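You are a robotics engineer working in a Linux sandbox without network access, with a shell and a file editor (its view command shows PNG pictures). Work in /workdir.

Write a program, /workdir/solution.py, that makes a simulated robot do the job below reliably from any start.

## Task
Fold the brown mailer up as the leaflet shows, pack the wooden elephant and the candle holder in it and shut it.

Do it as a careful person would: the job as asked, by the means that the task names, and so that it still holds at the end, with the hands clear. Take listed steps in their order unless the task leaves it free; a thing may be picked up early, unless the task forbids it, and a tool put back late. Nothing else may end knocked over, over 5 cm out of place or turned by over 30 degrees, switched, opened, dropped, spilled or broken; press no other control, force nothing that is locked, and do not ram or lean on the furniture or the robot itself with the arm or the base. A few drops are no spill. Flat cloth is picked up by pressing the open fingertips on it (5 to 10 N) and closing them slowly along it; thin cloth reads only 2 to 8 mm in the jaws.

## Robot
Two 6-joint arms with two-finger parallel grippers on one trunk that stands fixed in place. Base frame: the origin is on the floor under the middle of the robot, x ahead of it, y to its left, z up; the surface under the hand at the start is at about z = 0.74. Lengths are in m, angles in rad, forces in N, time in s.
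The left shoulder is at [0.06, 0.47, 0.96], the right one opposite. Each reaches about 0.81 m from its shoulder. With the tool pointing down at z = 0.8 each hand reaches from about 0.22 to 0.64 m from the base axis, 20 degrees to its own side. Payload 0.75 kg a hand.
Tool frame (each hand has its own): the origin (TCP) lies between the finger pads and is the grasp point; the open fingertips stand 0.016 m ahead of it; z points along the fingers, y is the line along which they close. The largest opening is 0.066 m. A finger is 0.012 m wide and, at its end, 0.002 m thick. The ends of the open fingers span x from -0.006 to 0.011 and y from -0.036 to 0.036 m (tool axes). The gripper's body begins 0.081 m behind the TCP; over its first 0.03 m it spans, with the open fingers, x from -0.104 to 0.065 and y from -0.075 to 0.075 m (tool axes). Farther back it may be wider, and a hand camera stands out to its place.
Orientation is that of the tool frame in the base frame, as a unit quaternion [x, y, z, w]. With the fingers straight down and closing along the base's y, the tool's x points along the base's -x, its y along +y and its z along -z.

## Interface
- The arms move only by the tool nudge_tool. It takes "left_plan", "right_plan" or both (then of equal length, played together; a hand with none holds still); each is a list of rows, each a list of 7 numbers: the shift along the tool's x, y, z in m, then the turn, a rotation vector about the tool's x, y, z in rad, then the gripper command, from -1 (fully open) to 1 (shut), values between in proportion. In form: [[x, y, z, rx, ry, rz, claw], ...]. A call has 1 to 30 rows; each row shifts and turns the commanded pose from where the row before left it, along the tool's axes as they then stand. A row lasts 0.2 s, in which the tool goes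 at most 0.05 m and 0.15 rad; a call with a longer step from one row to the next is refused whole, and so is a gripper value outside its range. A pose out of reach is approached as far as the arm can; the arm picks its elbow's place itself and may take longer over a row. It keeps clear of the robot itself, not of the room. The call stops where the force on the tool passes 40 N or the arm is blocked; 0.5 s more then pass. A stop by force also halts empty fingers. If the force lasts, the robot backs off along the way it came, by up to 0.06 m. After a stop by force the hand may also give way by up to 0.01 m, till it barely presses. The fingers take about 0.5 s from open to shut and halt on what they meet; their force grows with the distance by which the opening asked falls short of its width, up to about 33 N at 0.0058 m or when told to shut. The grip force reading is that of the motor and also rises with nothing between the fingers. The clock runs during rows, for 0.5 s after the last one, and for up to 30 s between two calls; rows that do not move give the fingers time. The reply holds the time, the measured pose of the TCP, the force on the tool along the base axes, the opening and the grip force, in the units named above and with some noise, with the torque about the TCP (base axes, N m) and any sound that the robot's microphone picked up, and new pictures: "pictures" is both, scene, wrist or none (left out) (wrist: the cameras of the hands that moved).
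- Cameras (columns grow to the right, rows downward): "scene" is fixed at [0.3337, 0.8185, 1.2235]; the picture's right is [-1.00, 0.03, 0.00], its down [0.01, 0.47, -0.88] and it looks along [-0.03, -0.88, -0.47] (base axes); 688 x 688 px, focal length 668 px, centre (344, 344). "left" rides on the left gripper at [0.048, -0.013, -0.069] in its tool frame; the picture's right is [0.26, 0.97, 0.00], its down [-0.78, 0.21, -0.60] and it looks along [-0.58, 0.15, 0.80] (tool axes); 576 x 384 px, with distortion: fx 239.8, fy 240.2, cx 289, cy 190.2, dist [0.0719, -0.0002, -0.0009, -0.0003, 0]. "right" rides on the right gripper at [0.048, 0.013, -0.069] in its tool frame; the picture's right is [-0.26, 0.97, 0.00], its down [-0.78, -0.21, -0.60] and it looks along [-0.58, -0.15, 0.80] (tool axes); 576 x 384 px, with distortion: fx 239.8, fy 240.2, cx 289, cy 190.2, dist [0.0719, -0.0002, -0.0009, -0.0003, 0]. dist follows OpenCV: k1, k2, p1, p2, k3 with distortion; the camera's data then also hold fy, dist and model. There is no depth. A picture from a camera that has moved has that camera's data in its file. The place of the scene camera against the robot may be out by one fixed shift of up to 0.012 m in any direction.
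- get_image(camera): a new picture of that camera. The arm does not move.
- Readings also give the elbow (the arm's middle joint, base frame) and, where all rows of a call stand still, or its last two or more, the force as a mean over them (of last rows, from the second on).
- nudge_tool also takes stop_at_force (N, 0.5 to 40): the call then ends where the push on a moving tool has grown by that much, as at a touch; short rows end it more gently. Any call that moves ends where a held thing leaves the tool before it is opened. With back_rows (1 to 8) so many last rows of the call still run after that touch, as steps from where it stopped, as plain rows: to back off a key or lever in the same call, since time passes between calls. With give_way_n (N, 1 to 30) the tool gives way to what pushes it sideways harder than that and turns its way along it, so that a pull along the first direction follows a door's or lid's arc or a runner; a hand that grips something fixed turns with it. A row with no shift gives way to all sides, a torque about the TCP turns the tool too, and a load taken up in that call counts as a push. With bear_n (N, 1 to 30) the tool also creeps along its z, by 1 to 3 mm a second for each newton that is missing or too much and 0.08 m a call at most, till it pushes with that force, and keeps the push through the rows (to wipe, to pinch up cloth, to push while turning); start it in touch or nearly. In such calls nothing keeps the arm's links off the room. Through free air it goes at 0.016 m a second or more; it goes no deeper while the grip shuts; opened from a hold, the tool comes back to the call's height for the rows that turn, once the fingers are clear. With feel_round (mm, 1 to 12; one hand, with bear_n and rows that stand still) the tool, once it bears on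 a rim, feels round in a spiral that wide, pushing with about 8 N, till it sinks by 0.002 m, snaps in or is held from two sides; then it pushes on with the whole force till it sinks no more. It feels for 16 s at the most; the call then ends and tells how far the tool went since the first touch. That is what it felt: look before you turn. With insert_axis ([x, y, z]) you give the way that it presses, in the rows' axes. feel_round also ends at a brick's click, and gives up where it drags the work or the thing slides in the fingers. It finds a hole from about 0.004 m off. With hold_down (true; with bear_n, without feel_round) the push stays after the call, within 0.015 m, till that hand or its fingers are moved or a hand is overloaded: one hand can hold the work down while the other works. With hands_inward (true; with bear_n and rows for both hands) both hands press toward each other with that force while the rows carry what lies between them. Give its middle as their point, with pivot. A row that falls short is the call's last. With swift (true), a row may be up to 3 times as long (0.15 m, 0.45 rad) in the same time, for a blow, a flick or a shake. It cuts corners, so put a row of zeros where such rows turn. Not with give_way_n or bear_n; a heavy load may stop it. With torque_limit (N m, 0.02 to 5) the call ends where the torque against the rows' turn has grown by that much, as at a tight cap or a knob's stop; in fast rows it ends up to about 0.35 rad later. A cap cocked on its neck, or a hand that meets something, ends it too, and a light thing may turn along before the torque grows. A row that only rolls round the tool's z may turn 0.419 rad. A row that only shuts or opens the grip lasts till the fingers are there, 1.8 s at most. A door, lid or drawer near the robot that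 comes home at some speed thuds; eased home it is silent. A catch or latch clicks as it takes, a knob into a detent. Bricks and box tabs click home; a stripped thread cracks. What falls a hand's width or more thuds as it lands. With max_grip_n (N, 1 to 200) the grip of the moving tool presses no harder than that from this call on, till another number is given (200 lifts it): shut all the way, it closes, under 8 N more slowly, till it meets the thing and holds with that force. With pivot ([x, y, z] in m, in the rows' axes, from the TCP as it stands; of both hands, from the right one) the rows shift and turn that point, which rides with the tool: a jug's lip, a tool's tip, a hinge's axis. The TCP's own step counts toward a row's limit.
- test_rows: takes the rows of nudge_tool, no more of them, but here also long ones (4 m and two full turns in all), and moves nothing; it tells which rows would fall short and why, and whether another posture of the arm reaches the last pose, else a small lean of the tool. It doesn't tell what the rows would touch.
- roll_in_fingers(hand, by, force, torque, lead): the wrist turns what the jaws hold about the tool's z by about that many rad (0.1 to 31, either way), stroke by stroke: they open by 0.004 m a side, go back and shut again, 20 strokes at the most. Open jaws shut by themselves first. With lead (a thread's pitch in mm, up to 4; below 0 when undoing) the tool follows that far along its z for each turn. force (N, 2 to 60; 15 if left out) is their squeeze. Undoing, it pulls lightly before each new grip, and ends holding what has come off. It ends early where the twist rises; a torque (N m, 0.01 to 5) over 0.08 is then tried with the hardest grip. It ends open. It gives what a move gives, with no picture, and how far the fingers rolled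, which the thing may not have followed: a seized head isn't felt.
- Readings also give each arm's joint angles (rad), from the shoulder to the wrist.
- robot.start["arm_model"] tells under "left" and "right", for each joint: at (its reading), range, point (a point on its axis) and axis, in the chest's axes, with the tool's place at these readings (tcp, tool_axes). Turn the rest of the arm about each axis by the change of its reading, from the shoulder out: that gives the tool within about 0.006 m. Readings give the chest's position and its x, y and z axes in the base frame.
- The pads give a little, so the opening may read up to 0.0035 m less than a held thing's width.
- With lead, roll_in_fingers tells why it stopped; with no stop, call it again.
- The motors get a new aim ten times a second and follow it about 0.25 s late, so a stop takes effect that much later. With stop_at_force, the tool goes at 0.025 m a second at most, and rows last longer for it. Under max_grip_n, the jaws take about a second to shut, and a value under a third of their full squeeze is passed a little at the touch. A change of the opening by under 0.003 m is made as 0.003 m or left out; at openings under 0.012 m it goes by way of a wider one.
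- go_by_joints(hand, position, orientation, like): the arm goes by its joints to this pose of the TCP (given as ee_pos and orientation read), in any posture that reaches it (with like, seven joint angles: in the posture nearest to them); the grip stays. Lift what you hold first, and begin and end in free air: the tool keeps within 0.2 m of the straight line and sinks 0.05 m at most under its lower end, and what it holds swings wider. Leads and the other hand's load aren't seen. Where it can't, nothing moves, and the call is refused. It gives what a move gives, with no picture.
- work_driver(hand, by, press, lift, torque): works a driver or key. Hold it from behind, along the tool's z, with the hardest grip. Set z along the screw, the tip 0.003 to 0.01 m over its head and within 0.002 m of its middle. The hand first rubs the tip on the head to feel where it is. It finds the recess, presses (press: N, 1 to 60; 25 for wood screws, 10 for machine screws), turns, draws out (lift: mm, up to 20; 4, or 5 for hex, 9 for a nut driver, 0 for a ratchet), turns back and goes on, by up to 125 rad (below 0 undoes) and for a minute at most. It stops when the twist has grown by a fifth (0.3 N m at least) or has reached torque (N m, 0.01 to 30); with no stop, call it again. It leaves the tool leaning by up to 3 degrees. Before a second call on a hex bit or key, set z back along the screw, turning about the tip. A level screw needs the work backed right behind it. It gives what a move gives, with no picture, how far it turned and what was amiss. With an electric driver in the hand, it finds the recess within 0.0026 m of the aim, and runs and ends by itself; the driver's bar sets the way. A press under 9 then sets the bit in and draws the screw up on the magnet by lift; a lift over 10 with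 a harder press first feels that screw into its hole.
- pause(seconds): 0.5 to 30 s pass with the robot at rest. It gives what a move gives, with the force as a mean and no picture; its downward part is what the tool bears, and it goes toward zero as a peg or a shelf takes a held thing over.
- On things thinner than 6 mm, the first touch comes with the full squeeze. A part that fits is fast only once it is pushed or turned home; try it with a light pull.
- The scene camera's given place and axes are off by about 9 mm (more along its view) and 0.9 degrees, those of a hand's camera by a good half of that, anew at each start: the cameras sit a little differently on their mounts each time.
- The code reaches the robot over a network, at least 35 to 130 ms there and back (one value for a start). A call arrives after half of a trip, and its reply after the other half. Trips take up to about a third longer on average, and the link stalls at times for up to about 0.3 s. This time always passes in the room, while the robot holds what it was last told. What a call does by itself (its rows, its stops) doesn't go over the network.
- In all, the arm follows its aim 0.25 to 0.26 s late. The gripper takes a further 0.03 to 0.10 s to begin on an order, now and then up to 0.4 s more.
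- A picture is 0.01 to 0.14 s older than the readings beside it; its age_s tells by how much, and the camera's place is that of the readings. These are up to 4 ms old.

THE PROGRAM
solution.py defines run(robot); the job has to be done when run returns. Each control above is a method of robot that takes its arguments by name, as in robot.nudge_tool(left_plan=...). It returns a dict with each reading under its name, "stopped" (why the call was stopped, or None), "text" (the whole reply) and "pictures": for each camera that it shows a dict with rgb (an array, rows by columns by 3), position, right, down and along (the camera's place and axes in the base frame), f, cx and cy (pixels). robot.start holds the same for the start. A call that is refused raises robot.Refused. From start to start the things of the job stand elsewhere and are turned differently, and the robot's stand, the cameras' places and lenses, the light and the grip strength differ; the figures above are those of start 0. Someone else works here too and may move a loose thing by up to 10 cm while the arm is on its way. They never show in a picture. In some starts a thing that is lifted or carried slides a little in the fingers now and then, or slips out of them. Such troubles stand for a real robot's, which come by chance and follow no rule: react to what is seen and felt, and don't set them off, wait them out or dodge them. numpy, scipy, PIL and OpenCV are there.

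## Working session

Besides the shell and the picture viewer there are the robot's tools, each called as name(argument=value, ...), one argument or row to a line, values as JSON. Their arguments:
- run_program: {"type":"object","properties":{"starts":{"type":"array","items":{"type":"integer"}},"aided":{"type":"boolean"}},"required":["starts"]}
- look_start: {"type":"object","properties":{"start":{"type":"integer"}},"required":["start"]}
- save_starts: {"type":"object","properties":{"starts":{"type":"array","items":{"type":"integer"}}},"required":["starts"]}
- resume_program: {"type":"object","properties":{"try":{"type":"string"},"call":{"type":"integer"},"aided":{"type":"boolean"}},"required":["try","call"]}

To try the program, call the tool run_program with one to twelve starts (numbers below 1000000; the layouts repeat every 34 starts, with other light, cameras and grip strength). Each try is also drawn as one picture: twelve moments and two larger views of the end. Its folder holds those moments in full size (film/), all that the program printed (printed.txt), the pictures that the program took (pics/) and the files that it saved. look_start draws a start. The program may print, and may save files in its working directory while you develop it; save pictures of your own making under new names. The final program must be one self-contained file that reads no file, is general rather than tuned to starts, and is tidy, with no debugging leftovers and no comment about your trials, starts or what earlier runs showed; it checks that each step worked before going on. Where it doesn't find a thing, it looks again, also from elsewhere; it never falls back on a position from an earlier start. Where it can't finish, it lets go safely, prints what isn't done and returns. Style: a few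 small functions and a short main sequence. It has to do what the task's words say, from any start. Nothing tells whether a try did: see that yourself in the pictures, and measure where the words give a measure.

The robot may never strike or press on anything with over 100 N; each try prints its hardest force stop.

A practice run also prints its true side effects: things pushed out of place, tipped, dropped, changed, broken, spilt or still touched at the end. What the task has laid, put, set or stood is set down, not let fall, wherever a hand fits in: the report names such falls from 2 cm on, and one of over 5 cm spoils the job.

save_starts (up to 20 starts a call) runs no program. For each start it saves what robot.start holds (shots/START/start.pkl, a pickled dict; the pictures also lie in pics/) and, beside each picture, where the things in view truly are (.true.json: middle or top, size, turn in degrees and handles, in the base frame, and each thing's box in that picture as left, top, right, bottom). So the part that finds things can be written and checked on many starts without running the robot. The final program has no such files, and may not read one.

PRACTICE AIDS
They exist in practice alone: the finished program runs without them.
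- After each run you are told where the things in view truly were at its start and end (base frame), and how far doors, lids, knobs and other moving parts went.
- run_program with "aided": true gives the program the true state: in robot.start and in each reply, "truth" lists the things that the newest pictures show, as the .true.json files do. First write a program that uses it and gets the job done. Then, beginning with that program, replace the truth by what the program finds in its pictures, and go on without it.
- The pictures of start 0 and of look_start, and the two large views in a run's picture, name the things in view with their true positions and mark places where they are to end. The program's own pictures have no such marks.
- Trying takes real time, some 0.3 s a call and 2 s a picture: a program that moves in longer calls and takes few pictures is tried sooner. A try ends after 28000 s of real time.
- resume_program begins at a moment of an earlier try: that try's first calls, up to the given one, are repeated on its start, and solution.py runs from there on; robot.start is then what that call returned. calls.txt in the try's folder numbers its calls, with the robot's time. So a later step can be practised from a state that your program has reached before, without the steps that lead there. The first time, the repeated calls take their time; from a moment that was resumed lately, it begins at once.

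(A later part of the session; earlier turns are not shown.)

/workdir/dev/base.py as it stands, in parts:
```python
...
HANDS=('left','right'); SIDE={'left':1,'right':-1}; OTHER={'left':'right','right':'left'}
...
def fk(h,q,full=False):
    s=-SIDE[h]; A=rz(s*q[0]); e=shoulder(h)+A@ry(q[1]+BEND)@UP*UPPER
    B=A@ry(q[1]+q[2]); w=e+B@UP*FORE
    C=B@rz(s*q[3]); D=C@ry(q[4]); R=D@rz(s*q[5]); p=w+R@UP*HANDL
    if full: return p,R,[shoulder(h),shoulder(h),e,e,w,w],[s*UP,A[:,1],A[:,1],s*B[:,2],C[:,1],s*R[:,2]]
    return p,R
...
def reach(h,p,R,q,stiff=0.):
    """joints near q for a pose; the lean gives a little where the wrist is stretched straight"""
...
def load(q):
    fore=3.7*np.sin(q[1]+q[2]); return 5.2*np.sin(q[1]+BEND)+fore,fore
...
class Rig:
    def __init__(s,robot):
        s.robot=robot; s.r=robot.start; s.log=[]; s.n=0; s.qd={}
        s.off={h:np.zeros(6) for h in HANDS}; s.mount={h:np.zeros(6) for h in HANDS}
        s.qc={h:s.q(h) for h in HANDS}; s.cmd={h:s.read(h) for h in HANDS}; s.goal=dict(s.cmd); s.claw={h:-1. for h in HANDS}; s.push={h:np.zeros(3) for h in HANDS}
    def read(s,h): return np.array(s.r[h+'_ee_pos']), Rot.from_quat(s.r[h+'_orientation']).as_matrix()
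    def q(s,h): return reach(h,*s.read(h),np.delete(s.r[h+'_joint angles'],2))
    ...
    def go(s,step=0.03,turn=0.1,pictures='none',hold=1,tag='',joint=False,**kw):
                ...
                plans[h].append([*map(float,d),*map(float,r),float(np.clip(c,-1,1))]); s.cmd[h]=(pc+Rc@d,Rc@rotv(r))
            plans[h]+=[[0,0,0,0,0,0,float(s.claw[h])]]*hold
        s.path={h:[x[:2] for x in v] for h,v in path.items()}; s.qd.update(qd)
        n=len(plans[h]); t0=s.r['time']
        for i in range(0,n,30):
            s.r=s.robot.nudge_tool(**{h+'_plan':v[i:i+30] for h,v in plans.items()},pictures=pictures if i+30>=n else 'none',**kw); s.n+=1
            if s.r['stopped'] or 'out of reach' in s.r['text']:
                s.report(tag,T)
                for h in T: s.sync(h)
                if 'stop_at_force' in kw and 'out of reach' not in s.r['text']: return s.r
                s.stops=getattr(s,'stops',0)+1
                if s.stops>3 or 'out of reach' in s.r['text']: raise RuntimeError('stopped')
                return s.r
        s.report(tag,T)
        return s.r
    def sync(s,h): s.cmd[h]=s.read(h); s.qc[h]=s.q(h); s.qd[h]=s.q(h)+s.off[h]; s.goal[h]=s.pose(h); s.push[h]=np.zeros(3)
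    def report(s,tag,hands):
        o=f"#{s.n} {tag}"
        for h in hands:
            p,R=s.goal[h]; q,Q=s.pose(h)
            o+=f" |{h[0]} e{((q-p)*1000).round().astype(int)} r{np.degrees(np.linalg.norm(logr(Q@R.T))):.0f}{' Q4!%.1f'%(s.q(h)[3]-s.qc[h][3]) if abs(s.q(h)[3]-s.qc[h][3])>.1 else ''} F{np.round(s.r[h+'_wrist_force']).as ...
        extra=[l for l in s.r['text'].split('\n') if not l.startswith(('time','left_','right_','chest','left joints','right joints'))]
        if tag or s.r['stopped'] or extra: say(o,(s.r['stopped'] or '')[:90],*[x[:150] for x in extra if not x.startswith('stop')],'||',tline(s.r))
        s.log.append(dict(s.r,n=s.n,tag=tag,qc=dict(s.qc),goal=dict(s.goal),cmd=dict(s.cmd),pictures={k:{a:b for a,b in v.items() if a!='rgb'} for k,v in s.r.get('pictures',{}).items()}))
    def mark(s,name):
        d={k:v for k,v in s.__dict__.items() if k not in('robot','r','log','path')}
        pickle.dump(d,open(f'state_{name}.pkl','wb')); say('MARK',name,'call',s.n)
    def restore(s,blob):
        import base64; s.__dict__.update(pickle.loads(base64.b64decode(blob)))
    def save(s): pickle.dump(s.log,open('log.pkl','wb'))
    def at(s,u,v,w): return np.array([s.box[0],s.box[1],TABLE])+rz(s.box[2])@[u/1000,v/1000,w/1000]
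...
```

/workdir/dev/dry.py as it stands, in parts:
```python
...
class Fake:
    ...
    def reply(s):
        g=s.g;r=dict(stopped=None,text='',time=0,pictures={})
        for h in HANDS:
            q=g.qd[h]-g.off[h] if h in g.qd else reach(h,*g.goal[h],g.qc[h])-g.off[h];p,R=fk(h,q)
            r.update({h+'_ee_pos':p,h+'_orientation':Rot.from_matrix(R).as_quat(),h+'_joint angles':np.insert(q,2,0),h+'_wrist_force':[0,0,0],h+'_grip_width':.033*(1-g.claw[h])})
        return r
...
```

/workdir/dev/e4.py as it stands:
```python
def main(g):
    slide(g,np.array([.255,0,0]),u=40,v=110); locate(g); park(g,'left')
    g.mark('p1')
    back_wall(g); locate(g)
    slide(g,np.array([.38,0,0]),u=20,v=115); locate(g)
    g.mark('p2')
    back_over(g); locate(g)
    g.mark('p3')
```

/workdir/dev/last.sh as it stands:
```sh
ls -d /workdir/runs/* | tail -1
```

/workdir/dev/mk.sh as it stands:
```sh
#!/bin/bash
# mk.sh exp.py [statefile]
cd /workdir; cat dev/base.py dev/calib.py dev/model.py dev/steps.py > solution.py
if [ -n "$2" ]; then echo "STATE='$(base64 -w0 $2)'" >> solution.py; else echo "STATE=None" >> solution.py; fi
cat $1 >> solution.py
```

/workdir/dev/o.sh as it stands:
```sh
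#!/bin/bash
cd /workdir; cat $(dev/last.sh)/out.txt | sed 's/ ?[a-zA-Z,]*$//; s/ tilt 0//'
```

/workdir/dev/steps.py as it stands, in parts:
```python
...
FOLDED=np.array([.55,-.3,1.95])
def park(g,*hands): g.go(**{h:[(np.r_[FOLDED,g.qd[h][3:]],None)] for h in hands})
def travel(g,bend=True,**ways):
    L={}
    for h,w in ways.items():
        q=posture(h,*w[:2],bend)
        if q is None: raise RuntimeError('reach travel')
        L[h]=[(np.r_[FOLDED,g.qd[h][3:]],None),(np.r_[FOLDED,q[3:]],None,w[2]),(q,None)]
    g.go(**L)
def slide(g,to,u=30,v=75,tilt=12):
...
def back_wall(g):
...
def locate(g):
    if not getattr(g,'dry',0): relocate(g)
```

```bash
cd /workdir; cat dev/calib.py; cat dev/dry.py; cat dev/check.py
```

```text
HALF=np.array([(-120,11),(-120,90),(-118.5,92),(-116,120),(-101,144),(-62,144),(-60,146),(-60,154.3),(-57,161),(-53,220.5),(53,220.5),(57,161),(60,154.3),(60,146),(62,144),(101,144),(116,120),(118.5,92),(122.5,86),(128.5,100),(141,114),(156,126),(170,133),(210,133),(228,82),(234.6,82),(236,77),(266,77),(281.5,72.5),(288,62),(290,52),(290,0)])/1000
def samples(half=HALF,gap=0.005):
    P=[];N=[]
    for s in(1,-1):
        h=half*[1,s]
        for i,(a,b) in enumerate(zip(h[:-1],h[1:])):
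            L=np.linalg.norm(b-a)
            if L<0.012: continue
            d=(b-a)/L
            for t in np.arange(0.003,L-0.002,gap): P.append(a+d*t);N.append(np.array([-d[1],d[0]])*s)
    return np.c_[P,np.zeros(len(P))],np.c_[N,np.zeros(len(P))]
def project(cam,C,Rc,X):
    x=(X-C)@Rc; z=np.maximum(x[:,2],1e-3); a,b=x[:,0]/z,x[:,1]/z
    if 'dist' in cam:
        k1,k2,p1,p2,k3=cam['dist']; r=np.minimum(a*a+b*b,9); g=1+k1*r+k2*r*r+k3*r**3
        a,b=a*g+2*p1*a*b+p2*(r+2*a*a),b*g+p1*(r+2*b*b)+2*p2*a*b
    return np.c_[cam['cx']-.5+cam['f']*a,cam['cy']-.5+cam.get('fy',cam['f'])*b]
def campose(cam): return np.array(cam['position']),Rot.from_matrix(np.column_stack([cam['right'],cam['down'],cam['along']])).as_matrix()
def fit_flat(cam,box,C0,R0,wide=1.):
    rgb=cam['rgb'].astype('f'); L=np.log(rgb[...,2]+rgb[...,1]*.3+10); dark=cv2.morphologyEx((rgb.max(2)<0.42*np.percentile(rgb.max(2),70)).astype('u1'),cv2.MORPH_OPEN,np.ones((7,7)))
    bad=cv2.dilate(dark,np.ones((9,9)))
    P,N=samples(); P=P@rz(box[2]).T+[box[0],box[1],0.743]; N=N@rz(box[2]).T
    P[:,2]-=0.003*(((C0-P)*N).sum(1)>0)
    pose=lambda x:(C0+x[:3],rotv(x[3:])@R0)
    G=cv2.GaussianBlur(L,(0,0),3);gx=cv2.Sobel(G,-1,1,0)/8*(1-bad);gy=cv2.Sobel(G,-1,0,1)/8*(1-bad)
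    def score(x):
        C,R=pose(x);a=project(cam,C,R,P);n=project(cam,C,R,P+N*.001)-a;n/=np.linalg.norm(n,axis=1)[:,None]+1e-9
        v=map_coordinates(gx,a.T[::-1],order=0)*n[:,0]+map_coordinates(gy,a.T[::-1],order=0)*n[:,1];return np.clip(v,-.03,.03).sum()
    rng=np.random.default_rng(0);x=np.zeros(6);best=score(x)
    for sc in[1]*int(1200*wide)+[.4]*400+[.15]*200:
        y=x*(sc<1)+rng.normal(size=6)*sc*wide*np.array([.005,.005,.005,.035,.035,.025]);v=score(y)
        if v>best:x,best=y,v
    for W,sig in((10,1.5),(6,1.2),(4,1),(3,.8),(2.5,.8)):
        G=cv2.GaussianBlur(L,(0,0),sig)
        C,R=pose(x);a=project(cam,C,R,P);t=project(cam,C,R,P+np.cross(UP,N)*.001)-a;n=np.c_[t[:,1],-t[:,0]];n/=np.linalg.norm(n,axis=1)[:,None]+1e-9
        n*=np.sign(((project(cam,C,R,P+N*.001)-a)*n).sum(1))[:,None]
        ts=np.arange(-W-1,W+1.01,.25);S=a[:,None]+ts[None,:,None]*n[:,None];co=[S[...,1],S[...,0]]
        v=map_coordinates(G,co,order=1,mode='nearest');d=v[:,8:]-v[:,:-8];k=d.argmax(1)
        ok=(map_coordinates(bad,co,order=0,cval=1).max(1)==0)&(d.max(1)>.06)&(k>0)&(k<d.shape[1]-1)&(((P-C)@R)[:,2]>.03)
        e=a+ts[k+4][:,None]*n
        f=lambda x:np.r_[((project(cam,*pose(x),P[ok])-e[ok])*n[ok]).sum(1),x[:3]/.03,x[3:]/.2]
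        r=least_squares(f,x,loss='cauchy',f_scale=max(.4,W/6),x_scale=[.001]*3+[.005]*3);x=r.x
    cov=np.linalg.inv(r.jac.T@r.jac+np.eye(6))+np.diag([.0006]*3+[.002]*3)**2
    return pose(x),ok.sum(),np.median(np.abs(r.fun[:-6])),np.linalg.cholesky(np.linalg.inv(cov)).T
def camera_pose(h,q,off,mount,eye):
    p,R=fk(h,q+off); return p+R@(eye[0]+mount[:3]),R@rotv(mount[3:])@eye[1]
def solve_cal(g,views,box0):
    def f(x):
        o=[]
        for h,q,eye,(C,R),W,box in views:
            k=3+12*HANDS.index(h); Cm,Rm=camera_pose(h,q,x[k:k+6],x[k+6:k+12],eye)
            T=rz(x[2]-box[2]); Cw=T@(C-[box[0],box[1],0])+[x[0],x[1],0]
            o.append(W@np.r_[Cm-Cw,logr(Rm@(T@R).T)])
        return np.r_[np.ravel(o),(x[:3]-box0)/[.03,.03,.1],x[3:]/np.tile([.025,.015,.015,.04,.04,.04,.004,.004,.004,.007,.007,.007],2)]
    r=least_squares(f,np.r_[box0,np.zeros(24)],loss='soft_l1',f_scale=2); x=r.x
    g.box=x[:3].copy()
    for i,h in enumerate(HANDS): g.off[h]=x[3+12*i:9+12*i]; g.mount[h]=x[9+12*i:15+12*i]
    return np.sqrt((r.fun[:-27].reshape(-1,6)**2).mean(1))
def calibrate(g):
    m=truth(g.r)['brown mailer']; g.box=np.array([*m['centre'][:2],rad(m['yaw']+90)]); box0=g.box.copy(); c=np.r_[g.box[:2],TABLE]
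    g.park={h:(np.array([0.28,0.36*SIDE[h],1.0]),lean(-SIDE[h]*30,0)) for h in HANDS}
    g.go(**g.park,pictures='scene'); views=[]
    for h in HANDS:
        s=SIDE[h]
        for (dx,dy,z,az,tilt,roll) in [(0,.1,.18,0,-20,0),(0,.1,.12,-60,-15,0),(-.03,.16,.10,-90,30,0),(-.0,.14,.12,-90,35,70),(0.05,.12,.12,-90,30,-70),(0.08,.10,.15,-120,0,0),(0.0,.0,.10,-60,10,0)]:
            r=g.go(**{h:(c+[dx,dy*s,z],lean(az*s,tilt,roll*s))},pictures='wrist',hold=2,tag='cal'); cam=r['pictures'][h]
            p,R=g.read(h); C0,R0=campose(cam); eye=(R.T@(C0-p),R.T@R0)
            P,n,med,W=fit_flat(cam,g.box,*camera_pose(h,g.q(h),g.off[h],g.mount[h],eye))
            if n>60 and med<.5: views.append((h,g.q(h),eye,P,W,g.box.copy()))
        g.go(**{h:g.park[h]})
    say('cal',solve_cal(g,views,box0).round(1),g.box,box0,*[(np.degrees(g.off[h]).round(1),(g.mount[h]*1000).round(1)) for h in HANDS])
    for h in HANDS: g.goal[h]=g.pose(h)
    g.mark('cal')
import sys,os,pickle,numpy as np
os.makedirs('/tmp/dry',exist_ok=True);src=open('/workdir/solution.py').read();os.chdir('/tmp/dry')
M={};exec(compile(src,'solution.py','exec'),M);globals().update(M)
class Fake:
    def __init__(s): s.start=pickle.load(open('/workdir/shots/5/start.pkl','rb'));s.g=None;s.frames=[]
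    def reply(s):
        g=s.g;r=dict(stopped=None,text='',time=0,pictures={})
        for h in HANDS:
            q=g.qd[h]-g.off[h] if h in g.qd else reach(h,*g.goal[h],g.qc[h])-g.off[h];p,R=fk(h,q)
            r.update({h+'_ee_pos':p,h+'_orientation':Rot.from_matrix(R).as_quat(),h+'_joint angles':np.insert(q,2,0),h+'_wrist_force':[0,0,0],h+'_grip_width':.033*(1-g.claw[h])})
        return r
    def nudge_tool(s,**kw): return s.reply()
    pause=get_image=nudge_tool
f=Fake();g=Rig(f);f.g=g
if STATE: g.restore(STATE);g.r=f.reply()
g.dry=True
rep=g.report
def report(tag,hands):
    f.frames.append((tag,{h:list(g.path[h]) if h in g.path and h in hands else [(g.q(h)+g.off[h],g.claw[h])] for h in HANDS},g.box.copy(),dict(getattr(g,'fold',{}))));rep(tag,hands)
g.report=report
try: main(g)
except RuntimeError as e: print('FAIL',e)
pickle.dump(f.frames,open('/tmp/dry/frames.pkl','wb'));print('calls',g.n)
if os.path.exists('/workdir/dev/check.py'): exec(open('/workdir/dev/check.py').read())
from scipy.spatial import cKDTree
def boxpts(x0,x1,y0,y1,z0,z1,d=7):
    a=[np.linspace(l,h,max(2,int((h-l)/d)+1)) for l,h in((x0,x1),(y0,y1),(z0,z1))];P=np.stack(np.meshgrid(*a,indexing='ij'),-1).reshape(-1,3)
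    return P[(np.isclose(P,[x0,y0,z0])|np.isclose(P,[x1,y1,z1])).any(1)]
def fingerpts():
    S=np.array([(16,-4,9,0,2),(-34,-21,15,4,22),(-54,-28,29,6,27),(-81,-22,30,8,27)]);P=[]
    for z in np.r_[np.arange(16,-30,-3),np.arange(-30,-82,-5)]:
        x0,x1,y0,y1=[np.interp(-z,-S[:,0],S[:,i]) for i in(1,2,3,4)];P.append(boxpts(x0,x1,y0,y1,z,z,4))
    P=np.unique(np.vstack(P),axis=0);return P
FING=fingerpts()
PARTS={'rail':boxpts(-22,30,-77,77,-108,-81),'bigcam':boxpts(-115,-62,-22,22,-150,-100),'neck':boxpts(-62,-30,-10,10,-140,-115),'wrist':boxpts(-40,20,-30,30,-200,-108)}
def handpts(h,q,claw):
    p,R,pts,ax=fk(h,q,True);o=33*(1-claw)/2;s=-SIDE[h]
    L=dict(PARTS,cam=boxpts(40,68,13*s-14,13*s+14,-95,-66));F=np.vstack([FING+[0,o,0],(FING+[0,o,0])*[1,-1,1]])
    L['tip']=F[F[:,2]>4];L['finger']=F[F[:,2]<=4]
    W={k:p*1000+v@R.T for k,v in L.items()}
    e,w=pts[2]*1000,pts[4]*1000;d=unit(w-e);a=unit(np.cross(d,UP));b=np.cross(d,a)
    W['arm']=np.array([e+(w-e)*t+30*(a*np.cos(c)+b*np.sin(c)) for t in np.linspace(0,1.05,25) for c in np.arange(0,6.2,.6)])
    return W
def paneldist(P,poly):
    poly=np.array(poly,float);a=poly;b=np.roll(poly,-1,0);d=b-a;r=P[:,None,:2]-a
    t=np.clip((r*d).sum(2)/((d*d).sum(1)+1e-9),0,1);e=np.linalg.norm(r-t[...,None]*d,axis=2).min(1)
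    cr=((a[:,1]>P[:,1:2])!=(b[:,1]>P[:,1:2]))&(P[:,0:1]<a[:,0]+d[:,0]*(P[:,1:2]-a[:,1])/(d[:,1]+1e-9));e[cr.sum(1)%2==1]=0
    return np.hypot(e,np.maximum(abs(P[:,2])-1.5,0))
def draw(W,T,box,tag):
    ims=[]
    for M in(np.array([[0,-1,0],[-1,0,0]]),np.array([[0,-1,0],[0,0,-1]]),np.array([[1,0,0],[0,0,-1]])):
        im=np.full((330,400,3),255,np.uint8);o=np.array([200,165 if M[1,0] else 300]);px=lambda P:(P@M.T*.75+o).astype(np.int32)
        for h,c in(('left',(0,0,200)),('right',(200,0,0))):
            P=px((np.vstack(list(W[h].values()))-[box[0]*1000,box[1]*1000,740])@rz(box[2]));P=P[(P>=0).all(1)&(P<[400,330]).all(1)];im[P[:,1],P[:,0]]=c
        for k,(R,t) in T.items(): cv2.polylines(im,[px(np.c_[PANELS[k][3],np.zeros(len(PANELS[k][3]))]@R.T+t)],True,(0,110,0),1)
        x=175-box[0]*1000;cv2.polylines(im,[px(np.array([(x-200,300,90),(x,300,90),(x,-300,90),(x,-300,50),(x-200,-300,50)]))],False,(90,90,90))
        ims.append(im)
    im=np.hstack(ims);cv2.putText(im,tag,(3,14),0,.5,(0,0,0));return im
prev={};shots=[];want=sys.argv[1:];last={}
for n,(tag,paths,box,fold) in enumerate(f.frames):
    m=max(map(len,paths.values()));worst={}
    key=tag.split()[0] if tag else ''
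    for i in sorted(set([*range(0,m,2),m-1])):
        fo=fold[min(len(fold)-1,int(round((i+1)/m*len(fold)-1)))] if isinstance(fold,list) else {k:prev.get(k,0)+(fold[k]-prev.get(k,0))*(i+1)/m for k in fold}
        T=placed(fo);W={h:handpts(h,*paths[h][min(i,len(paths[h])-1)]) for h in HANDS}
        def note(k,d,lim):
            if d<lim and d<worst.get(k,(99,))[0]: worst[k]=(d,i)
        for h in HANDS:
            q=paths[h][min(i,len(paths[h])-1)][0];note(f'{h[0]}.limit',np.degrees(margin(q)),6);note(f'{h[0]}.elbow',np.degrees(q[2]-BEND),22)
            for part,P in W[h].items():
                if part!='tip': note(f'{h[0]}.{part}/table',P[:,2].min()-740,2 if part=='finger' else 10)
                note(f'{h[0]}.{part}/platform',np.hypot(np.maximum(P[:,0]-175,0),np.maximum(P[:,2]-830,0)).min(),10)
                note(f'{h[0]}.{part}/leaflet',(560+np.maximum(P[:,2]-740,0)*.4-P[:,0])[P[:,2]<960].min(initial=99),0)
                if part=='tip': continue
                B=(P-[box[0]*1000,box[1]*1000,740])@rz(box[2])
                if np.abs(B).max(1).min()>300: continue
                for k,(R,t) in T.items():
                    L=(B-t)@R;L=L[abs(L[:,2])<12]
                    if len(L): note(f'{h[0]}.{part}/{k}',paneldist(L,PANELS[k][3]).min(),1.5 if part=='finger' else 8)
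        note('hands',cKDTree(np.vstack(list(W['left'].values()))).query(np.vstack(list(W['right'].values())),distance_upper_bound=30)[0].min(),20)
    prev=fo
    old,last=last,worst;worst={k:v for k,v in worst.items() if k not in old or v[0]<old[k][0]-1}
    if worst: print(n,tag,f'({m})',' '.join(f'{k}={d:.0f}@{i}' for k,(d,i) in worst.items()))
    if 'q' in want: print('   ',n,tag,*[paths[h][-1][0].round(1) for h in HANDS])
    if str(n) in want or tag in want: shots.append(draw(W,T,box,f'{n} {tag}'))
if shots: cv2.imwrite('/workdir/pics/a.png',np.vstack(shots))
```

```bash
cd /workdir; python - <<'E'
import re
s=open('dev/base.py').read()
s=s.replace("import base64; s.__dict__.update(pickle.loads(base64.b64decode(blob)))","import base64; s.__dict__.update(pickle.loads(base64.b64decode(blob)))\n        for h in HANDS: s.qd.setdefault(h,reach(h,*s.goal[h],s.qc[h]))")
s=s.replace("s.qc={h:s.q(h) for h in HANDS}; s.cmd","s.qc={h:s.q(h) for h in HANDS}; s.qd=dict(s.qc); s.cmd")
open('dev/base.py','w').write(s)
E
dev/mk.sh dev/e4.py runs/006_start5/state_cal.pkl; python dev/dry.py
```

```text
calls 57
15 under (8) l.finger/table=0@4 l.finger/lw=1@7
16 raise (21) l.finger/lid=1@20 l.finger/lw=0@20 r.rail/lid=1@20
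27  (56) l.rail/leaflet=-14@55 l.bigcam/leaflet=-20@55 l.finger/leaflet=-2@55
28 up (20) l.finger/lw=0@6 l.finger/lid=1@19
32 out (5) l.limit=6@4
```

View /workdir/start0/pics/000_scene.png

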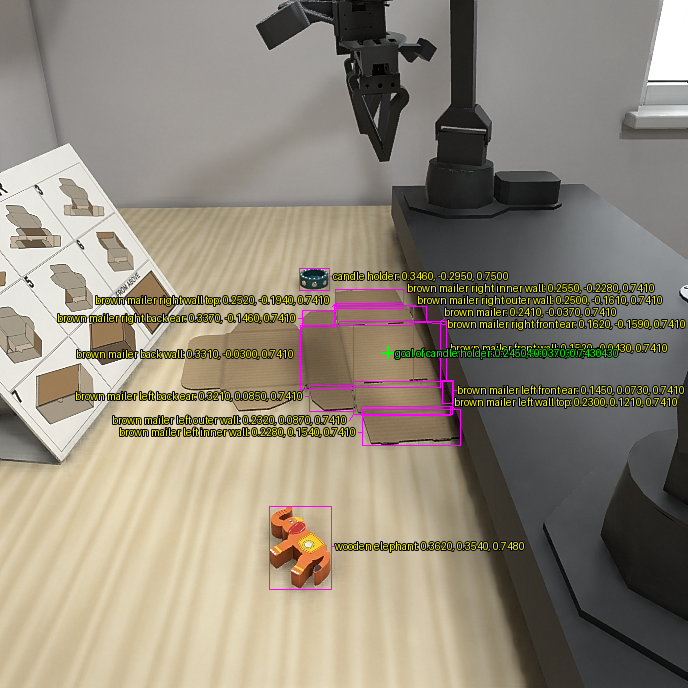

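resume_program(
  try="006_start5",
  call=17,
  aided=true,
)

```text
start 5: the program ran to its end; ended at 123 s after 16 calls; force stops 0; side effects: gift box is still touched; picture: runs/019_start5/film.png
truly, at the start (base frame, m): brown mailer middle [0.315, -0.041, 0.741], turned -87.0 degrees; wooden elephant middle [0.385, 0.263, 0.748], turned -159.0 degrees; brown mailer inside top [0.319, -0.04, 0.743], turned -87.0 degrees; candle holder middle [0.342, -0.339, 0.75], turned -90.0 degrees; brown mailer right inner wall middle [0.325, -0.231, 0.741], turned to 0.0 degrees (shut 90.0, open 0.0); brown mailer right wall top middle [0.323, -0.198, 0.741], turned to 0.0 degrees (shut 90.0, open 0.0); brown mailer right back ear middle [0.409, -0.152, 0.741], turned to 0.0 degrees (shut 90.0, open 0.0); brown mailer right outer wall middle [0.321, -0.164, 0.741], turned to -0.0 degrees (shut 90.0, open 0.0); brown mailer right lid wing middle [0.498, -0.136, 0.741], turned to 0.0 degrees (shut 90.0, open 0.0); brown mailer right front ear middle [0.233, -0.161, 0.741], turned to -0.0 degrees (shut 90.0, open 0.0); brown mailer left outer wall middle [0.308, 0.083, 0.741], turned to -0.0 degrees (shut 90.0, open 0.0); brown mailer left wall top middle [0.306, 0.117, 0.741], turned to 0.0 degrees (shut 90.0, open 0.0); brown mailer left front ear middle [0.22, 0.071, 0.741], turned to -0.0 degrees (shut 90.0, open 0.0); brown mailer left inner wall middle [0.304, 0.15, 0.741], turned to 0.0 degrees (shut 90.0, open 0.0); brown mailer back wall middle [0.404, -0.036, 0.741], turned to -0.0 degrees (shut 90.0, open 0.0); brown mailer left back ear middle [0.397, 0.08, 0.741], turned to 0.0 degrees (shut 90.0, open 0.0)
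truly, at the end (base frame, m): brown mailer middle [0.258, -0.005, 0.741], turned -90.0 degrees; wooden elephant middle [0.385, 0.263, 0.748], turned -159.0 degrees; candle holder middle [0.342, -0.339, 0.75], turned -90.0 degrees; brown mailer back wall middle [0.347, -0.005, 0.741], turned to -0.0 degrees (shut 90.0, open 0.0); brown mailer right outer wall middle [0.258, -0.129, 0.742], turned to 0.0 degrees (shut 90.0, open 0.0); brown mailer right back ear middle [0.346, -0.121, 0.742], turned to 0.0 degrees (shut 90.0, open 0.0); brown mailer front wall middle [0.169, -0.005, 0.742], turned to 0.0 degrees (shut 90.0, open 0.0); brown mailer right wall top middle [0.258, -0.163, 0.742], turned to 0.1 degrees (shut 90.0, open 0.0); brown mailer left outer wall middle [0.258, 0.119, 0.742], turned to 0.0 degrees (shut 90.0, open 0.0); brown mailer lid middle [0.435, -0.005, 0.742], turned to 0.0 degrees (shut 90.0, open 0.0); brown mailer left back ear middle [0.346, 0.111, 0.742], turned to 0.0 degrees (shut 90.0, open 0.0); brown mailer right inner wall middle [0.258, -0.196, 0.742], turned to -0.0 degrees (shut 90.0, open 0.0); brown mailer right lid wing middle [0.436, -0.109, 0.742], turned to 0.1 degrees (shut 90.0, open 0.0); brown mailer left front ear middle [0.169, 0.111, 0.742], turned to 0.0 degrees (shut 90.0, open 0.0); brown mailer left wall top middle [0.257, 0.153, 0.742], turned to 0.1 degrees (shut 90.0, open 0.0); brown mailer left lid wing middle [0.436, 0.099, 0.746], turned to 12.0 degrees (shut 90.0, open 0.0)
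truly, parts that move: brown mailer right inner wall turns from 90 (shut) to 0 (open) degrees: 0 at the start, 0 to 0 on the way, -0 at the end; brown mailer right wall top turns from 90 (shut) to 0 (open) degrees: 0 at the start, 0 to 0.1 on the way, 0.1 at the end; brown mailer right back ear turns from 90 (shut) to 0 (open) degrees: 0 at the start, 0 to 0 on the way, 0 at the end; brown mailer right outer wall turns from 90 (shut) to 0 (open) degrees: -0 at the start, -0 to -0 on the way, 0 at the end; brown mailer right lid wing turns from 90 (shut) to 0 (open) degrees: 0 at the start, 0 to 0.1 on the way, 0.1 at the end; brown mailer right front ear turns from 90 (shut) to 0 (open) degrees: -0 at the start, -0 to -0 on the way, 0 at the end; brown mailer left outer wall turns from 90 (shut) to 0 (open) degrees: -0 at the start, -0 to -0 on the way, 0 at the end; brown mailer left wall top turns from 90 (shut) to 0 (open) degrees: 0 at the start, 0 to 0.1 on the way, 0.1 at the end
```

```bash
cd /workdir; dev/o.sh; ls $(dev/last.sh) $(dev/last.sh)/pics
```

```text
#19 grab |l e[-1  0  0] r0 F[ 5 -4 16] w0 |r e[-1 -1  2] r0 F[ 1  2 15] w0  || [0.315, -0.041, 0.742] 3 
#20 slide |l e[0 3 1] r0 F[ 8 -6  2] w0 |r e[ 7 -7  2] r1 F[9 3 7] w0  || [0.259, -0.007, 0.742] 1 
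#21 off |l e[-2  0 -1] r0 F[-1  1 -6] w0 |r e[ 0 -1 -3] r1 F[ 0 -2 -6] w0  || [0.257, -0.006, 0.742] 0 
MARK p1 call 22
#24 press |r e[ 1 -1  4] r1 F[-8 -9 23] w0  || [0.257, -0.006, 0.742] 0 
#26 edge |l e[-2  1 -1] r1 F[-14  28  10] w66  || [0.257, -0.006, 0.742] 0 
#27 crack |l e[-2  7 -8] r1 F[-9 20  4] w66  || [0.257, -0.006, 0.742] 0 lw=35
#28 cracked |l e[ 0 -2  3] r1 F[ 7 -6 -4] w66  || [0.257, -0.006, 0.742] 0 lw=12
#32 press |r e[ 1 -3  2] r1 F[ 2  4 24] w0  || [0.258, -0.005, 0.741] 0 lw=12
#33  |l e[ 10  75 365] r66 Q4!1.1 F[ 2 -2  0] w66  left hand out of reach, approached as far as the arm can: row 22 (row 22: the arm can't take that pose from this posture; short by 0.013 m and 0.07 ra || [0.258, -0.005, 0.741] 0 
ution.py", line 307, in back_wall
    travel(g,-1,left=P(0,160,60,80))
    ~~~~~~^^^^^^^^^^^^^^^^^^^^^^^^^^
  File "solution.py", line 280, in travel
    g.go(**L)
    ~~~~^^^^^
  File "solution.py", line 128, in go
    if s.stops>3 or 'out of reach' in s.r['text']: raise RuntimeError('stopped')
                                                   ^^^^^^^^^^^^^^^^^^^^^^^^^^^^^
RuntimeError: stopped

/workdir/runs/019_start5:
calls.txt
film
film.png
log.pkl
out.txt
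printed.txt
solution.py
state_p1.pklls: cannot access '/workdir/runs/019_start5/pics': No such file or directory
```

```bash
cd /workdir; python - <<'E'
s=open('dev/base.py').read()
s=s.replace("    def sync(s,h):","""    def jump(s,h,q):
        qc=q-s.off[h]; p,R=fk(h,qc); q0=s.qd[h]
        s.r=s.robot.go_by_joints(hand=h,position=p.tolist(),orientation=Rot.from_matrix(R).as_quat().tolist(),like=np.insert(qc,2,0).tolist()); s.n+=1
        s.cmd[h]=(p,R); s.qc[h]=qc; s.qd[h]=q; s.goal[h]=fk(h,q); s.push[h]=np.zeros(3)
        s.path={h:[(q0+(q-q0)*t,s.claw[h]) for t in np.linspace(0,1,15)]}; s.report('jump' if np.abs(s.q(h)-qc).max()>.06 else '',[h])
    def sync(s,h):""")
open('dev/base.py','w').write(s)
s=open('dev/steps.py').read()
s=s.replace("""        L[h]=[(np.r_[FOLDED,g.qd[h][3:]],None),(np.r_[FOLDED,q[3:]],None,w[2]),(q,None)]
    g.go(**L)""","""        if np.abs(g.qd[h][:3]-FOLDED).max()>.01: g.jump(h,np.r_[FOLDED,g.qd[h][3:]])
        g.jump(h,np.r_[FOLDED,q[3:]]); g.jump(h,q); L[h]=[(q,None,w[2])]
    g.go(**L)""")
s=s.replace("def park(g,*hands): g.go(**{h:[(np.r_[FOLDED,g.qd[h][3:]],None)] for h in hands})","def park(g,*hands):\n    for h in hands: g.jump(h,np.r_[FOLDED,g.qd[h][3:]])")
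s=s.replace("top=45","top=55")
open('dev/steps.py','w').write(s)
s=open('dev/dry.py').read()
s=s.replace("pause=get_image=nudge_tool","pause=get_image=nudge_tool\n    def go_by_joints(s,hand,like,**kw):\n        s.g.qd[hand]=np.delete(like,2)+s.g.off[hand];return s.reply()")
open('dev/dry.py','w').write(s)
E
dev/mk.sh dev/e4.py runs/006_start5/state_cal.pkl; python dev/dry.py
```

```text
calls 81
32 under (8) l.finger/table=0@4 l.finger/lw=1@7
33 raise (21) l.finger/lid=1@20 l.finger/lw=0@20 r.rail/lid=1@20
39  (15) hands=2@14
54  (15) l.rail/leaflet=-14@14 l.bigcam/leaflet=-20@14
55  (1) l.finger/leaflet=-2@0
56 up (20) l.finger/lw=0@6 l.finger/lid=1@19
60 out (5) l.limit=6@4
```

resume_program(
  try="006_start5",
  call=17,
  aided=true,
)

```text
start 5: the program ran to its end; ended at 211 s after 64 calls; force stops 3, the hardest at 40 N; side effects: none; picture: runs/020_start5/film.png
truly, at the start (base frame, m): brown mailer middle [0.315, -0.041, 0.741], turned -87.0 degrees; wooden elephant middle [0.385, 0.263, 0.748], turned -159.0 degrees; brown mailer inside top [0.319, -0.04, 0.743], turned -87.0 degrees; candle holder middle [0.342, -0.339, 0.75], turned -90.0 degrees; brown mailer right inner wall middle [0.325, -0.231, 0.741], turned to 0.0 degrees (shut 90.0, open 0.0); brown mailer right wall top middle [0.323, -0.198, 0.741], turned to 0.0 degrees (shut 90.0, open 0.0); brown mailer right back ear middle [0.409, -0.152, 0.741], turned to 0.0 degrees (shut 90.0, open 0.0); brown mailer right outer wall middle [0.321, -0.164, 0.741], turned to -0.0 degrees (shut 90.0, open 0.0); brown mailer right lid wing middle [0.498, -0.136, 0.741], turned to 0.0 degrees (shut 90.0, open 0.0); brown mailer right front ear middle [0.233, -0.161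, 0.741], turned to -0.0 degrees (shut 90.0, open 0.0); brown mailer left outer wall middle [0.308, 0.083, 0.741], turned to -0.0 degrees (shut 90.0, open 0.0); brown mailer left wall top middle [0.306, 0.117, 0.741], turned to 0.0 degrees (shut 90.0, open 0.0); brown mailer left front ear middle [0.22, 0.071, 0.741], turned to -0.0 degrees (shut 90.0, open 0.0); brown mailer left inner wall middle [0.304, 0.15, 0.741], turned to 0.0 degrees (shut 90.0, open 0.0); brown mailer back wall middle [0.404, -0.036, 0.741], turned to -0.0 degrees (shut 90.0, open 0.0); brown mailer left back ear middle [0.397, 0.08, 0.741], turned to 0.0 degrees (shut 90.0, open 0.0)
truly, at the end (base frame, m): brown mailer middle [0.356, 0.004, 0.742], turned -84.0 degrees; wooden elephant middle [0.385, 0.263, 0.748], turned -159.0 degrees; brown mailer inside top [0.36, 0.005, 0.743], turned -84.0 degrees; candle holder middle [0.342, -0.339, 0.75], turned -90.0 degrees; brown mailer right wall top middle [0.372, -0.153, 0.742], turned to 0.4 degrees (shut 90.0, open 0.0); brown mailer right outer wall middle [0.369, -0.119, 0.742], turned to -0.0 degrees (shut 90.0, open 0.0); brown mailer right inner wall middle [0.376, -0.186, 0.742], turned to 0.0 degrees (shut 90.0, open 0.0); brown mailer right front ear middle [0.28, -0.12, 0.742], turned to 0.0 degrees (shut 90.0, open 0.0); brown mailer right back ear middle [0.456, -0.102, 0.742], turned to 0.2 degrees (shut 90.0, open 0.0); brown mailer front wall middle [0.268, -0.005, 0.742], turned to 0.0 degrees (shut 90.0, open 0.0)
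truly, parts that move: brown mailer right inner wall turns from 90 (shut) to 0 (open) degrees: 0 at the start, 0 to 0 on the way, 0 at the end; brown mailer right wall top turns from 90 (shut) to 0 (open) degrees: 0 at the start, 0 to 0.8 on the way, 0.4 at the end; brown mailer right back ear turns from 90 (shut) to 0 (open) degrees: 0 at the start, 0 to 0.2 on the way, 0.2 at the end; brown mailer right outer wall turns from 90 (shut) to 0 (open) degrees: -0 at the start, -0.1 to -0 on the way, -0 at the end; brown mailer right lid wing turns from 90 (shut) to 0 (open) degrees: 0 at the start, 0 to 0.2 on the way, 0.2 at the end; brown mailer right front ear turns from 90 (shut) to 0 (open) degrees: -0 at the start, -0 to -0 on the way, 0 at the end; brown mailer left outer wall turns from 90 (shut) to 0 (open) degrees: -0 at the start, -0 to -0 on the way, 0 at the end; brown mailer left wall top turns from 90 (shut) to 0 (open) degrees: 0 at the start, 0 to 0.3 on the way, 0.3 at the end
```

```bash
cd /workdir; dev/o.sh
```

```text
#25 grab |l e[-4  5  0] r1 F[-3  5 33] w0 |r e[-4 -6  1] r1 F[-2 -6 35] w0  || [0.315, -0.041, 0.742] 3 
#26 slide |l e[4 4 1] r0 F[10 -6  8] w0 |r e[ 8 -8  2] r1 F[10 -2 13] w0  || [0.261, -0.005, 0.742] 1 
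#27 off |l e[-1  4 -9] r1 F[-2  2 -6] w0 |r e[-3 -3 -9] r1 F[-1 -1 -6] w0  || [0.257, -0.004, 0.742] 1 
MARK p1 call 28
#33 press |r e[-2 -1  4] r0 F[-9 -8 30] w0  || [0.26, -0.001, 0.742] 1 
#37 edge |l e[-2  9 -1] r2 F[ 1 -2  2] w66 stopped in row 9 (left hand): the force on the tool passed its limit at 40 N (the readings || [0.26, -0.001, 0.742] 1 
#38 crack |l e[-11  -6  -8] r1 F[-11  12   2] w66  || [0.259, -0.015, 0.742] 0 lw=1
#39 cracked |l e[ 4 -1  5] r1 F[10 -8 -3] w66  || [0.259, -0.015, 0.742] 0 lw=1
#40  |r e[ 5  3 32] r3 F[ 0  0 -5] w0  || [0.259, -0.015, 0.742] 0 lw=1
#41  |r e[  4   3 -10] r2 F[6 6 2] w0  || [0.259, -0.015, 0.742] 0 lw=1
#42  |r e[  2   2 -11] r2 F[5 3 0] w0  || [0.259, -0.015, 0.742] 0 lw=1
#43  |r e[-1 -6 -6] r1 F[-4 -8  1] w0  || [0.259, -0.015, 0.742] 0 lw=1
#44  |r e[-1 -5 -6] r1 F[-3 -9  1] w0  || [0.259, -0.015, 0.742] 0 lw=1
#45 press |r e[-2 -5  2] r1 F[-3 -8 34] w0  || [0.26, -0.013, 0.741] 0 lw=1
#46  |l e[ 3 -2 -8] r1 F[ 7 -5  2] w66  || [0.26, -0.013, 0.741] 0 
#47  |l e[ 7 -3 -9] r1 F[ 7 -4  3] w66  || [0.26, -0.013, 0.741] 0 
#48  |l e[-5  1 -6] r1 F[-8  2  3] w66  || [0.26, -0.013, 0.741] 0 lw=1
#49  |l e[-5  1 -7] r1 F[-7  3  3] w66  || [0.26, -0.013, 0.741] 0 lw=1
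#50 under |l e[ 5 46 -4] r3 F[ 5 -5 -2] w65 stopped in row 8 (left hand): the force on the tool passed its limit at 40 N (the readings || [0.26, -0.013, 0.741] 0 lw=1
#51 raise |l e[0 4 1] r0 F[ 8 -3 -8] w66  || [0.26, -0.016, 0.741] -4 lw=1
#52 wait 5  || [0.26, -0.016, 0.741] -4 lw=1
#53 back |l e[-1  3  2] r0 F[ 7 -2 -9] w66  || [0.26, -0.016, 0.741] -4 
#54  |r e[ 5  5 24] r3 F[ 1  2 -5] w0  || [0.26, -0.016, 0.741] -4 lw=1
#55  |l e[  6  -3 -11] r2 F[ 2  1 -5] w66  || [0.26, -0.016, 0.741] -4 
#56  |l e[  1   1 -12] r2 F[-2  2 -5] w66  || [0.26, -0.016, 0.741] -4 
#57 jump |l e[27 26 21] r4 F[ 6 -6 -1] w66 stopped (right hand): the force on the tool passed its limit at 40 N (the readings are fro || [0.26, -0.016, 0.741] -4 lw=1
#58  |r e[  3   3 -11] r2 F[7 4 2] w0  || [0.26, -0.016, 0.741] -4 lw=1
#59  |r e[  2   0 -13] r2 F[6 2 0] w0  || [0.26, -0.016, 0.741] -4 lw=1
#60  |r e[ 1 -1  0] r0 F[1 2 3] w0  || [0.26, -0.016, 0.741] -4 lw=1
#61  |l e[26 28 21] r4 F[ 7 -9 -2] w0 |r e[ 0 -1 -1] r0 F[1 1 4] w0  || [0.26, -0.016, 0.741] -4 lw=1
#62 grab |l e[26 30 19] r3 F[ 2 -3  3] w0 |r e[-3 -2  2] r1 F[ 0 -4 34] w0  || [0.261, -0.014, 0.742] -4 lw=1
#63 slide |l e[21 38 20] r3 F[-9  5  1] w0 |r e[-12   4   2] r1 F[-18  -7  25] w0  || [0.352, 0.006, 0.742] 5 lw=1
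#64 off |l e[25 35 30] r4 F[-1  1 -6] w0 |r e[ -3  -3 -11] r1 F[ 2  1 -5] w0  || [0.356, 0.004, 0.742] 6 lw=1
MARK p2 call 64
#65  |r e[  3   2 -10] r1 F[7 5 2] w0  || [0.356, 0.004, 0.742] 6 lw=1
#66  |r e[  3   2 -13] r2 F[3 1 1] w0  || [0.356, 0.004, 0.742] 6 lw=1
#67  |r e[-1  0  0] r0 F[-1  0  2] w0  || [0.356, 0.004, 0.742] 6 lw=1
#68  |r e[-2 -1 -4] r1 F[-3  0  3] w66  || [0.356, 0.004, 0.742] 6 lw=1
#69 press |r e[ 2 -1  5] r1 F[-4 -5 36] w66  || [0.356, 0.004, 0.742] 6 rt=1 lw=1
#70  |l e[ 2 -3 -9] r2 F[ 8 -5  3] w0  || [0.356, 0.004, 0.742] 6 rt=1
#71  |l e[ 7 -4 -9] r1 F[ 3 -4 -2] w0  || [0.356, 0.004, 0.742] 6 rt=1
#72  |l e[-3 -1 -5] r1 F[-9  0  4] w0  || [0.356, 0.004, 0.742] 6 rt=1 lw=1
#73  |l e[-3 -1 -6] r1 F[-6  1  4] w66  || [0.356, 0.004, 0.742] 6 rt=1 lw=1
#74 up |l e[-4  2 -8] r1 F[ 7 -3 -7] w66  || [0.356, 0.004, 0.742] 6 rt=1
#75 over |l e[-4  2 -7] r1 F[ 7 -4 -6] w66  || [0.356, 0.004, 0.742] 6 rt=1
#76 wait 10  || [0.357, 0.005, 0.742] 6 rt=1
#77 back |l e[-4  1 -8] r1 F[-9  2  4] w66  || [0.357, 0.005, 0.742] 6 rt=1 lw=1
#78 out |l e[-2  0 -7] r1 F[ 8 -2 -8] w66  || [0.357, 0.005, 0.742] 6 rt=1
#79  |r e[ -4  -2 -10] r2 F[ 0  0 -6] w66  || [0.356, 0.004, 0.742] 6 
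#80  |l e[ 6 -2 -6] r1 F[ 8 -3  3] w66  || [0.356, 0.004, 0.742] 6 
#81  |r e[  4   1 -17] r2 F[ 1  0 -5] w66  || [0.356, 0.004, 0.742] 6 
MARK p3 call 81
```

```bash
cd /workdir; python - <<'E'
import pickle,numpy as np
np.set_printoptions(precision=4,suppress=True,linewidth=200)
L=pickle.load(open('runs/020_start5/log.pkl','rb'))
for r in L[:8]+L[21:27]:
    h='left' if r['n']<21 else 'right'
    print(r['n'],round(r['time'],1),h,((np.array(r[h+'_ee_pos'])-r['cmd'][h][0])*1000).round(1),((np.delete(r[h+'_joint angles'],2)-r['qc'][h])*1000).round(0))
print(L[0]['text'][:300]); print([l for l in L[22]['text'].split('\n') if not l.startswith(('left_','right_'))])
E
sed -n 17,30p runs/020_start5/calls.txt | cut -c1-200
```

```text
18 71.3 left [-2.   3.  -5.3] [-4.  1. 18. -1. -2. -0.]
19 72.6 left [-3.   2.8 -6.7] [-1.  1. 14. -7.  8.  4.]
20 74.3 left [-3.5  6.1 -6.2] [-2.  2. 19. -5.  0.  2.]
21 75.3 right [-2.5 -2.4 -4.6] [-3.  0. 14.  1. -0.  4.]
22 76.8 right [-2.9 -1.8 -6.4] [-0.  3.  9. -4. 10.  5.]
23 78.3 right [-2.7 -4.5 -4. ] [-2.  3. 10. -4.  3.  3.]
24 79.7 right [-2.6 -3.4 -4.1] [-2.  5. 10. -0.  0.  2.]
25 81.9 right [ 5.5  2.5 15.2] [ -4. -17.   7.  -9.  15.   6.]
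39 107.8 right [10.   8.7 31.5] [ -4. -19.  12.  -5.   7.  -1.]
40 109.7 right [ 1.8  1.1 16. ] [ -4. -27.   2.  14.   5.   3.]
41 111.4 right [  3.8   2.6 -10.3] [ 2. 29. -5. -7.  2.  5.]
42 113.1 right [  1.6   1.6 -10.8] [-0. 24.  2.  3.  1. -7.]
43 114.7 right [-0.7 -5.7 -5.5] [-6.  4. 11.  1.  5.  1.]
44 115.7 right [-0.9 -5.  -5.9] [-4.  7. 10.  1.  5.  1.]
time: 71.3
left_ee_pos: [0.2955, 0.3199, 1.0364]
left_orientation: [0.305, 0.951, -0.035, 0.031]
left_wrist_force: [-6.3, 4.4, -5.7]
left_ft_torque: [-0.01, -0.22, 0.0]
left_grip_width: 0.0659
left_gripper_force: 0.1
left_joint angles: [0.529, -0.309, 0.0, 1.976, 0.056, 1.401, -0.099]
left_elbow: [0
['time: 109.7', "right joints allow a turn about the tool's z of: [4.363, -1.571]", 'chest position: [-0.0001, -0.0, 0.96]', 'chest axes: [[1.0, 0.0, 0.0], [0.0, 1.0, 0.0], [0.0, 0.0, 1.0]]', 'stops so far: 1, the hardest at 40 N']
17 70.3 s nudge_tool
18 71.3 s go_by_joints
19 72.6 s go_by_joints
20 74.3 s go_by_joints
21 75.3 s go_by_joints
22 76.8 s go_by_joints
23 78.3 s go_by_joints
24 79.7 s nudge_tool
25 81.9 s nudge_tool
26 84.7 s nudge_tool
27 86.5 s nudge_tool
28 88.0 s go_by_joints
29 89.5 s go_by_joints
30 90.9 s go_by_joints
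```

```bash
cd /workdir; python - <<'E'
s=open('dev/base.py').read()
s=s.replace("""        s.cmd[h]=(p,R); s.qc[h]=qc; s.qd[h]=q; s.goal[h]=fk(h,q); s.push[h]=np.zeros(3)
""","""        s.sync(h)
""")
s=s.replace("for h in T: s.sync(h)","for h in HANDS: s.sync(h)")
s=s.replace("s.report('jump' if np.abs(s.q(h)-qc).max()>.06 else '',[h])","s.report('jump' if np.abs(s.q(h)-qc).max()>.06 else '',[h])\n        if s.r['stopped']: raise RuntimeError('jump stopped')")
s=s.replace("'left joints','right joints'))]","'left joints','right joints','stops so'))]")
s=s.replace("if s.stops>3 or","if s.stops>0 or")
open('dev/base.py','w').write(s)
s=open('dev/steps.py').read()
s=s.replace("np.abs(g.qd[h][:3]-FOLDED).max()>.01","np.abs(g.qd[h][:3]-FOLDED).max()>.06")
s=s.replace("    g.go(**L)\ndef slide","    g.go(**L)\ndef slide")
open('dev/steps.py','w').write(s)
E
cat > dev/e4.py <<'E'
def main(g):
    slide(g,np.array([.255,0,0]),u=40,v=110); locate(g); park(g,'left')
    g.mark('p1')
    back_wall(g); locate(g)
    g.mark('p2')
E
dev/mk.sh dev/e4.py runs/006_start5/state_cal.pkl; python dev/dry.py
```

```text
calls 55
32 under (8) l.finger/table=0@4 l.finger/lw=1@7
33 raise (21) l.finger/lid=1@20 l.finger/lw=0@20 r.rail/lid=1@20
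```

resume_program(
  try="006_start5",
  call=17,
  aided=true,
)

```text
start 5: the program ran to its end; ended at 145 s after 38 calls; force stops 0; side effects: none; picture: runs/021_start5/film.png
truly, at the start (base frame, m): brown mailer middle [0.315, -0.041, 0.741], turned -87.0 degrees; wooden elephant middle [0.385, 0.263, 0.748], turned -159.0 degrees; brown mailer inside top [0.319, -0.04, 0.743], turned -87.0 degrees; candle holder middle [0.342, -0.339, 0.75], turned -90.0 degrees; brown mailer right inner wall middle [0.325, -0.231, 0.741], turned to 0.0 degrees (shut 90.0, open 0.0); brown mailer right wall top middle [0.323, -0.198, 0.741], turned to 0.0 degrees (shut 90.0, open 0.0); brown mailer right back ear middle [0.409, -0.152, 0.741], turned to 0.0 degrees (shut 90.0, open 0.0); brown mailer right outer wall middle [0.321, -0.164, 0.741], turned to -0.0 degrees (shut 90.0, open 0.0); brown mailer right lid wing middle [0.498, -0.136, 0.741], turned to 0.0 degrees (shut 90.0, open 0.0); brown mailer right front ear middle [0.233, -0.161, 0.741], turned to -0.0 degrees (shut 90.0, open 0.0); brown mailer left outer wall middle [0.308, 0.083, 0.741], turned to -0.0 degrees (shut 90.0, open 0.0); brown mailer left wall top middle [0.306, 0.117, 0.741], turned to 0.0 degrees (shut 90.0, open 0.0); brown mailer left front ear middle [0.22, 0.071, 0.741], turned to -0.0 degrees (shut 90.0, open 0.0); brown mailer left inner wall middle [0.304, 0.15, 0.741], turned to 0.0 degrees (shut 90.0, open 0.0); brown mailer back wall middle [0.404, -0.036, 0.741], turned to -0.0 degrees (shut 90.0, open 0.0); brown mailer left back ear middle [0.397, 0.08, 0.741], turned to 0.0 degrees (shut 90.0, open 0.0)
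truly, at the end (base frame, m): brown mailer middle [0.259, -0.003, 0.741], turned -90.0 degrees; wooden elephant middle [0.386, 0.259, 0.748], turned -157.0 degrees; brown mailer inside top [0.263, -0.003, 0.743], turned -90.0 degrees; candle holder middle [0.342, -0.339, 0.75], turned -90.0 degrees; brown mailer back wall middle [0.345, -0.003, 0.757], turned to 31.0 degrees (shut 90.0, open 0.0); brown mailer right back ear middle [0.343, -0.119, 0.757], turned to 0.1 degrees (shut 90.0, open 0.0); brown mailer right outer wall middle [0.259, -0.127, 0.742], turned to 0.0 degrees (shut 90.0, open 0.0); brown mailer front wall middle [0.17, -0.002, 0.742], turned to 0.0 degrees (shut 90.0, open 0.0); brown mailer lid middle [0.42, -0.003, 0.803], turned to 0.7 degrees (shut 90.0, open 0.0); brown mailer right wall top middle [0.258, -0.16, 0.742], turned to 0.1 degrees (shut 90.0, open 0.0); brown mailer right lid wing middle [0.42, -0.108, 0.804], turned to 0.1 degrees (shut 90.0, open 0.0); brown mailer left back ear middle [0.344, 0.113, 0.757], turned to 0.0 degrees (shut 90.0, open 0.0); brown mailer left outer wall middle [0.26, 0.121, 0.742], turned to 0.0 degrees (shut 90.0, open 0.0); brown mailer left lid wing middle [0.418, 0.1, 0.809], turned to 16.1 degrees (shut 90.0, open 0.0); brown mailer right inner wall middle [0.258, -0.194, 0.742], turned to -0.0 degrees (shut 90.0, open 0.0); brown mailer left front ear middle [0.172, 0.114, 0.742], turned to 0.0 degrees (shut 90.0, open 0.0)
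truly, parts that move: brown mailer right inner wall turns from 90 (shut) to 0 (open) degrees: 0 at the start, 0 to 0 on the way, -0 at the end; brown mailer right wall top turns from 90 (shut) to 0 (open) degrees: 0 at the start, 0 to 0.1 on the way, 0.1 at the end; brown mailer right back ear turns from 90 (shut) to 0 (open) degrees: 0 at the start, 0 to 0.1 on the way, 0.1 at the end; brown mailer right outer wall turns from 90 (shut) to 0 (open) degrees: -0 at the start, -0 to -0 on the way, 0 at the end; brown mailer right lid wing turns from 90 (shut) to 0 (open) degrees: 0 at the start, 0 to 0.1 on the way, 0.1 at the end; brown mailer right front ear turns from 90 (shut) to 0 (open) degrees: -0 at the start, -0 to -0 on the way, 0 at the end; brown mailer left outer wall turns from 90 (shut) to 0 (open) degrees: -0 at the start, -0 to -0 on the way, 0 at the end; brown mailer left wall top turns from 90 (shut) to 0 (open) degrees: 0 at the start, 0 to 0.1 on the way, 0.1 at the end
```

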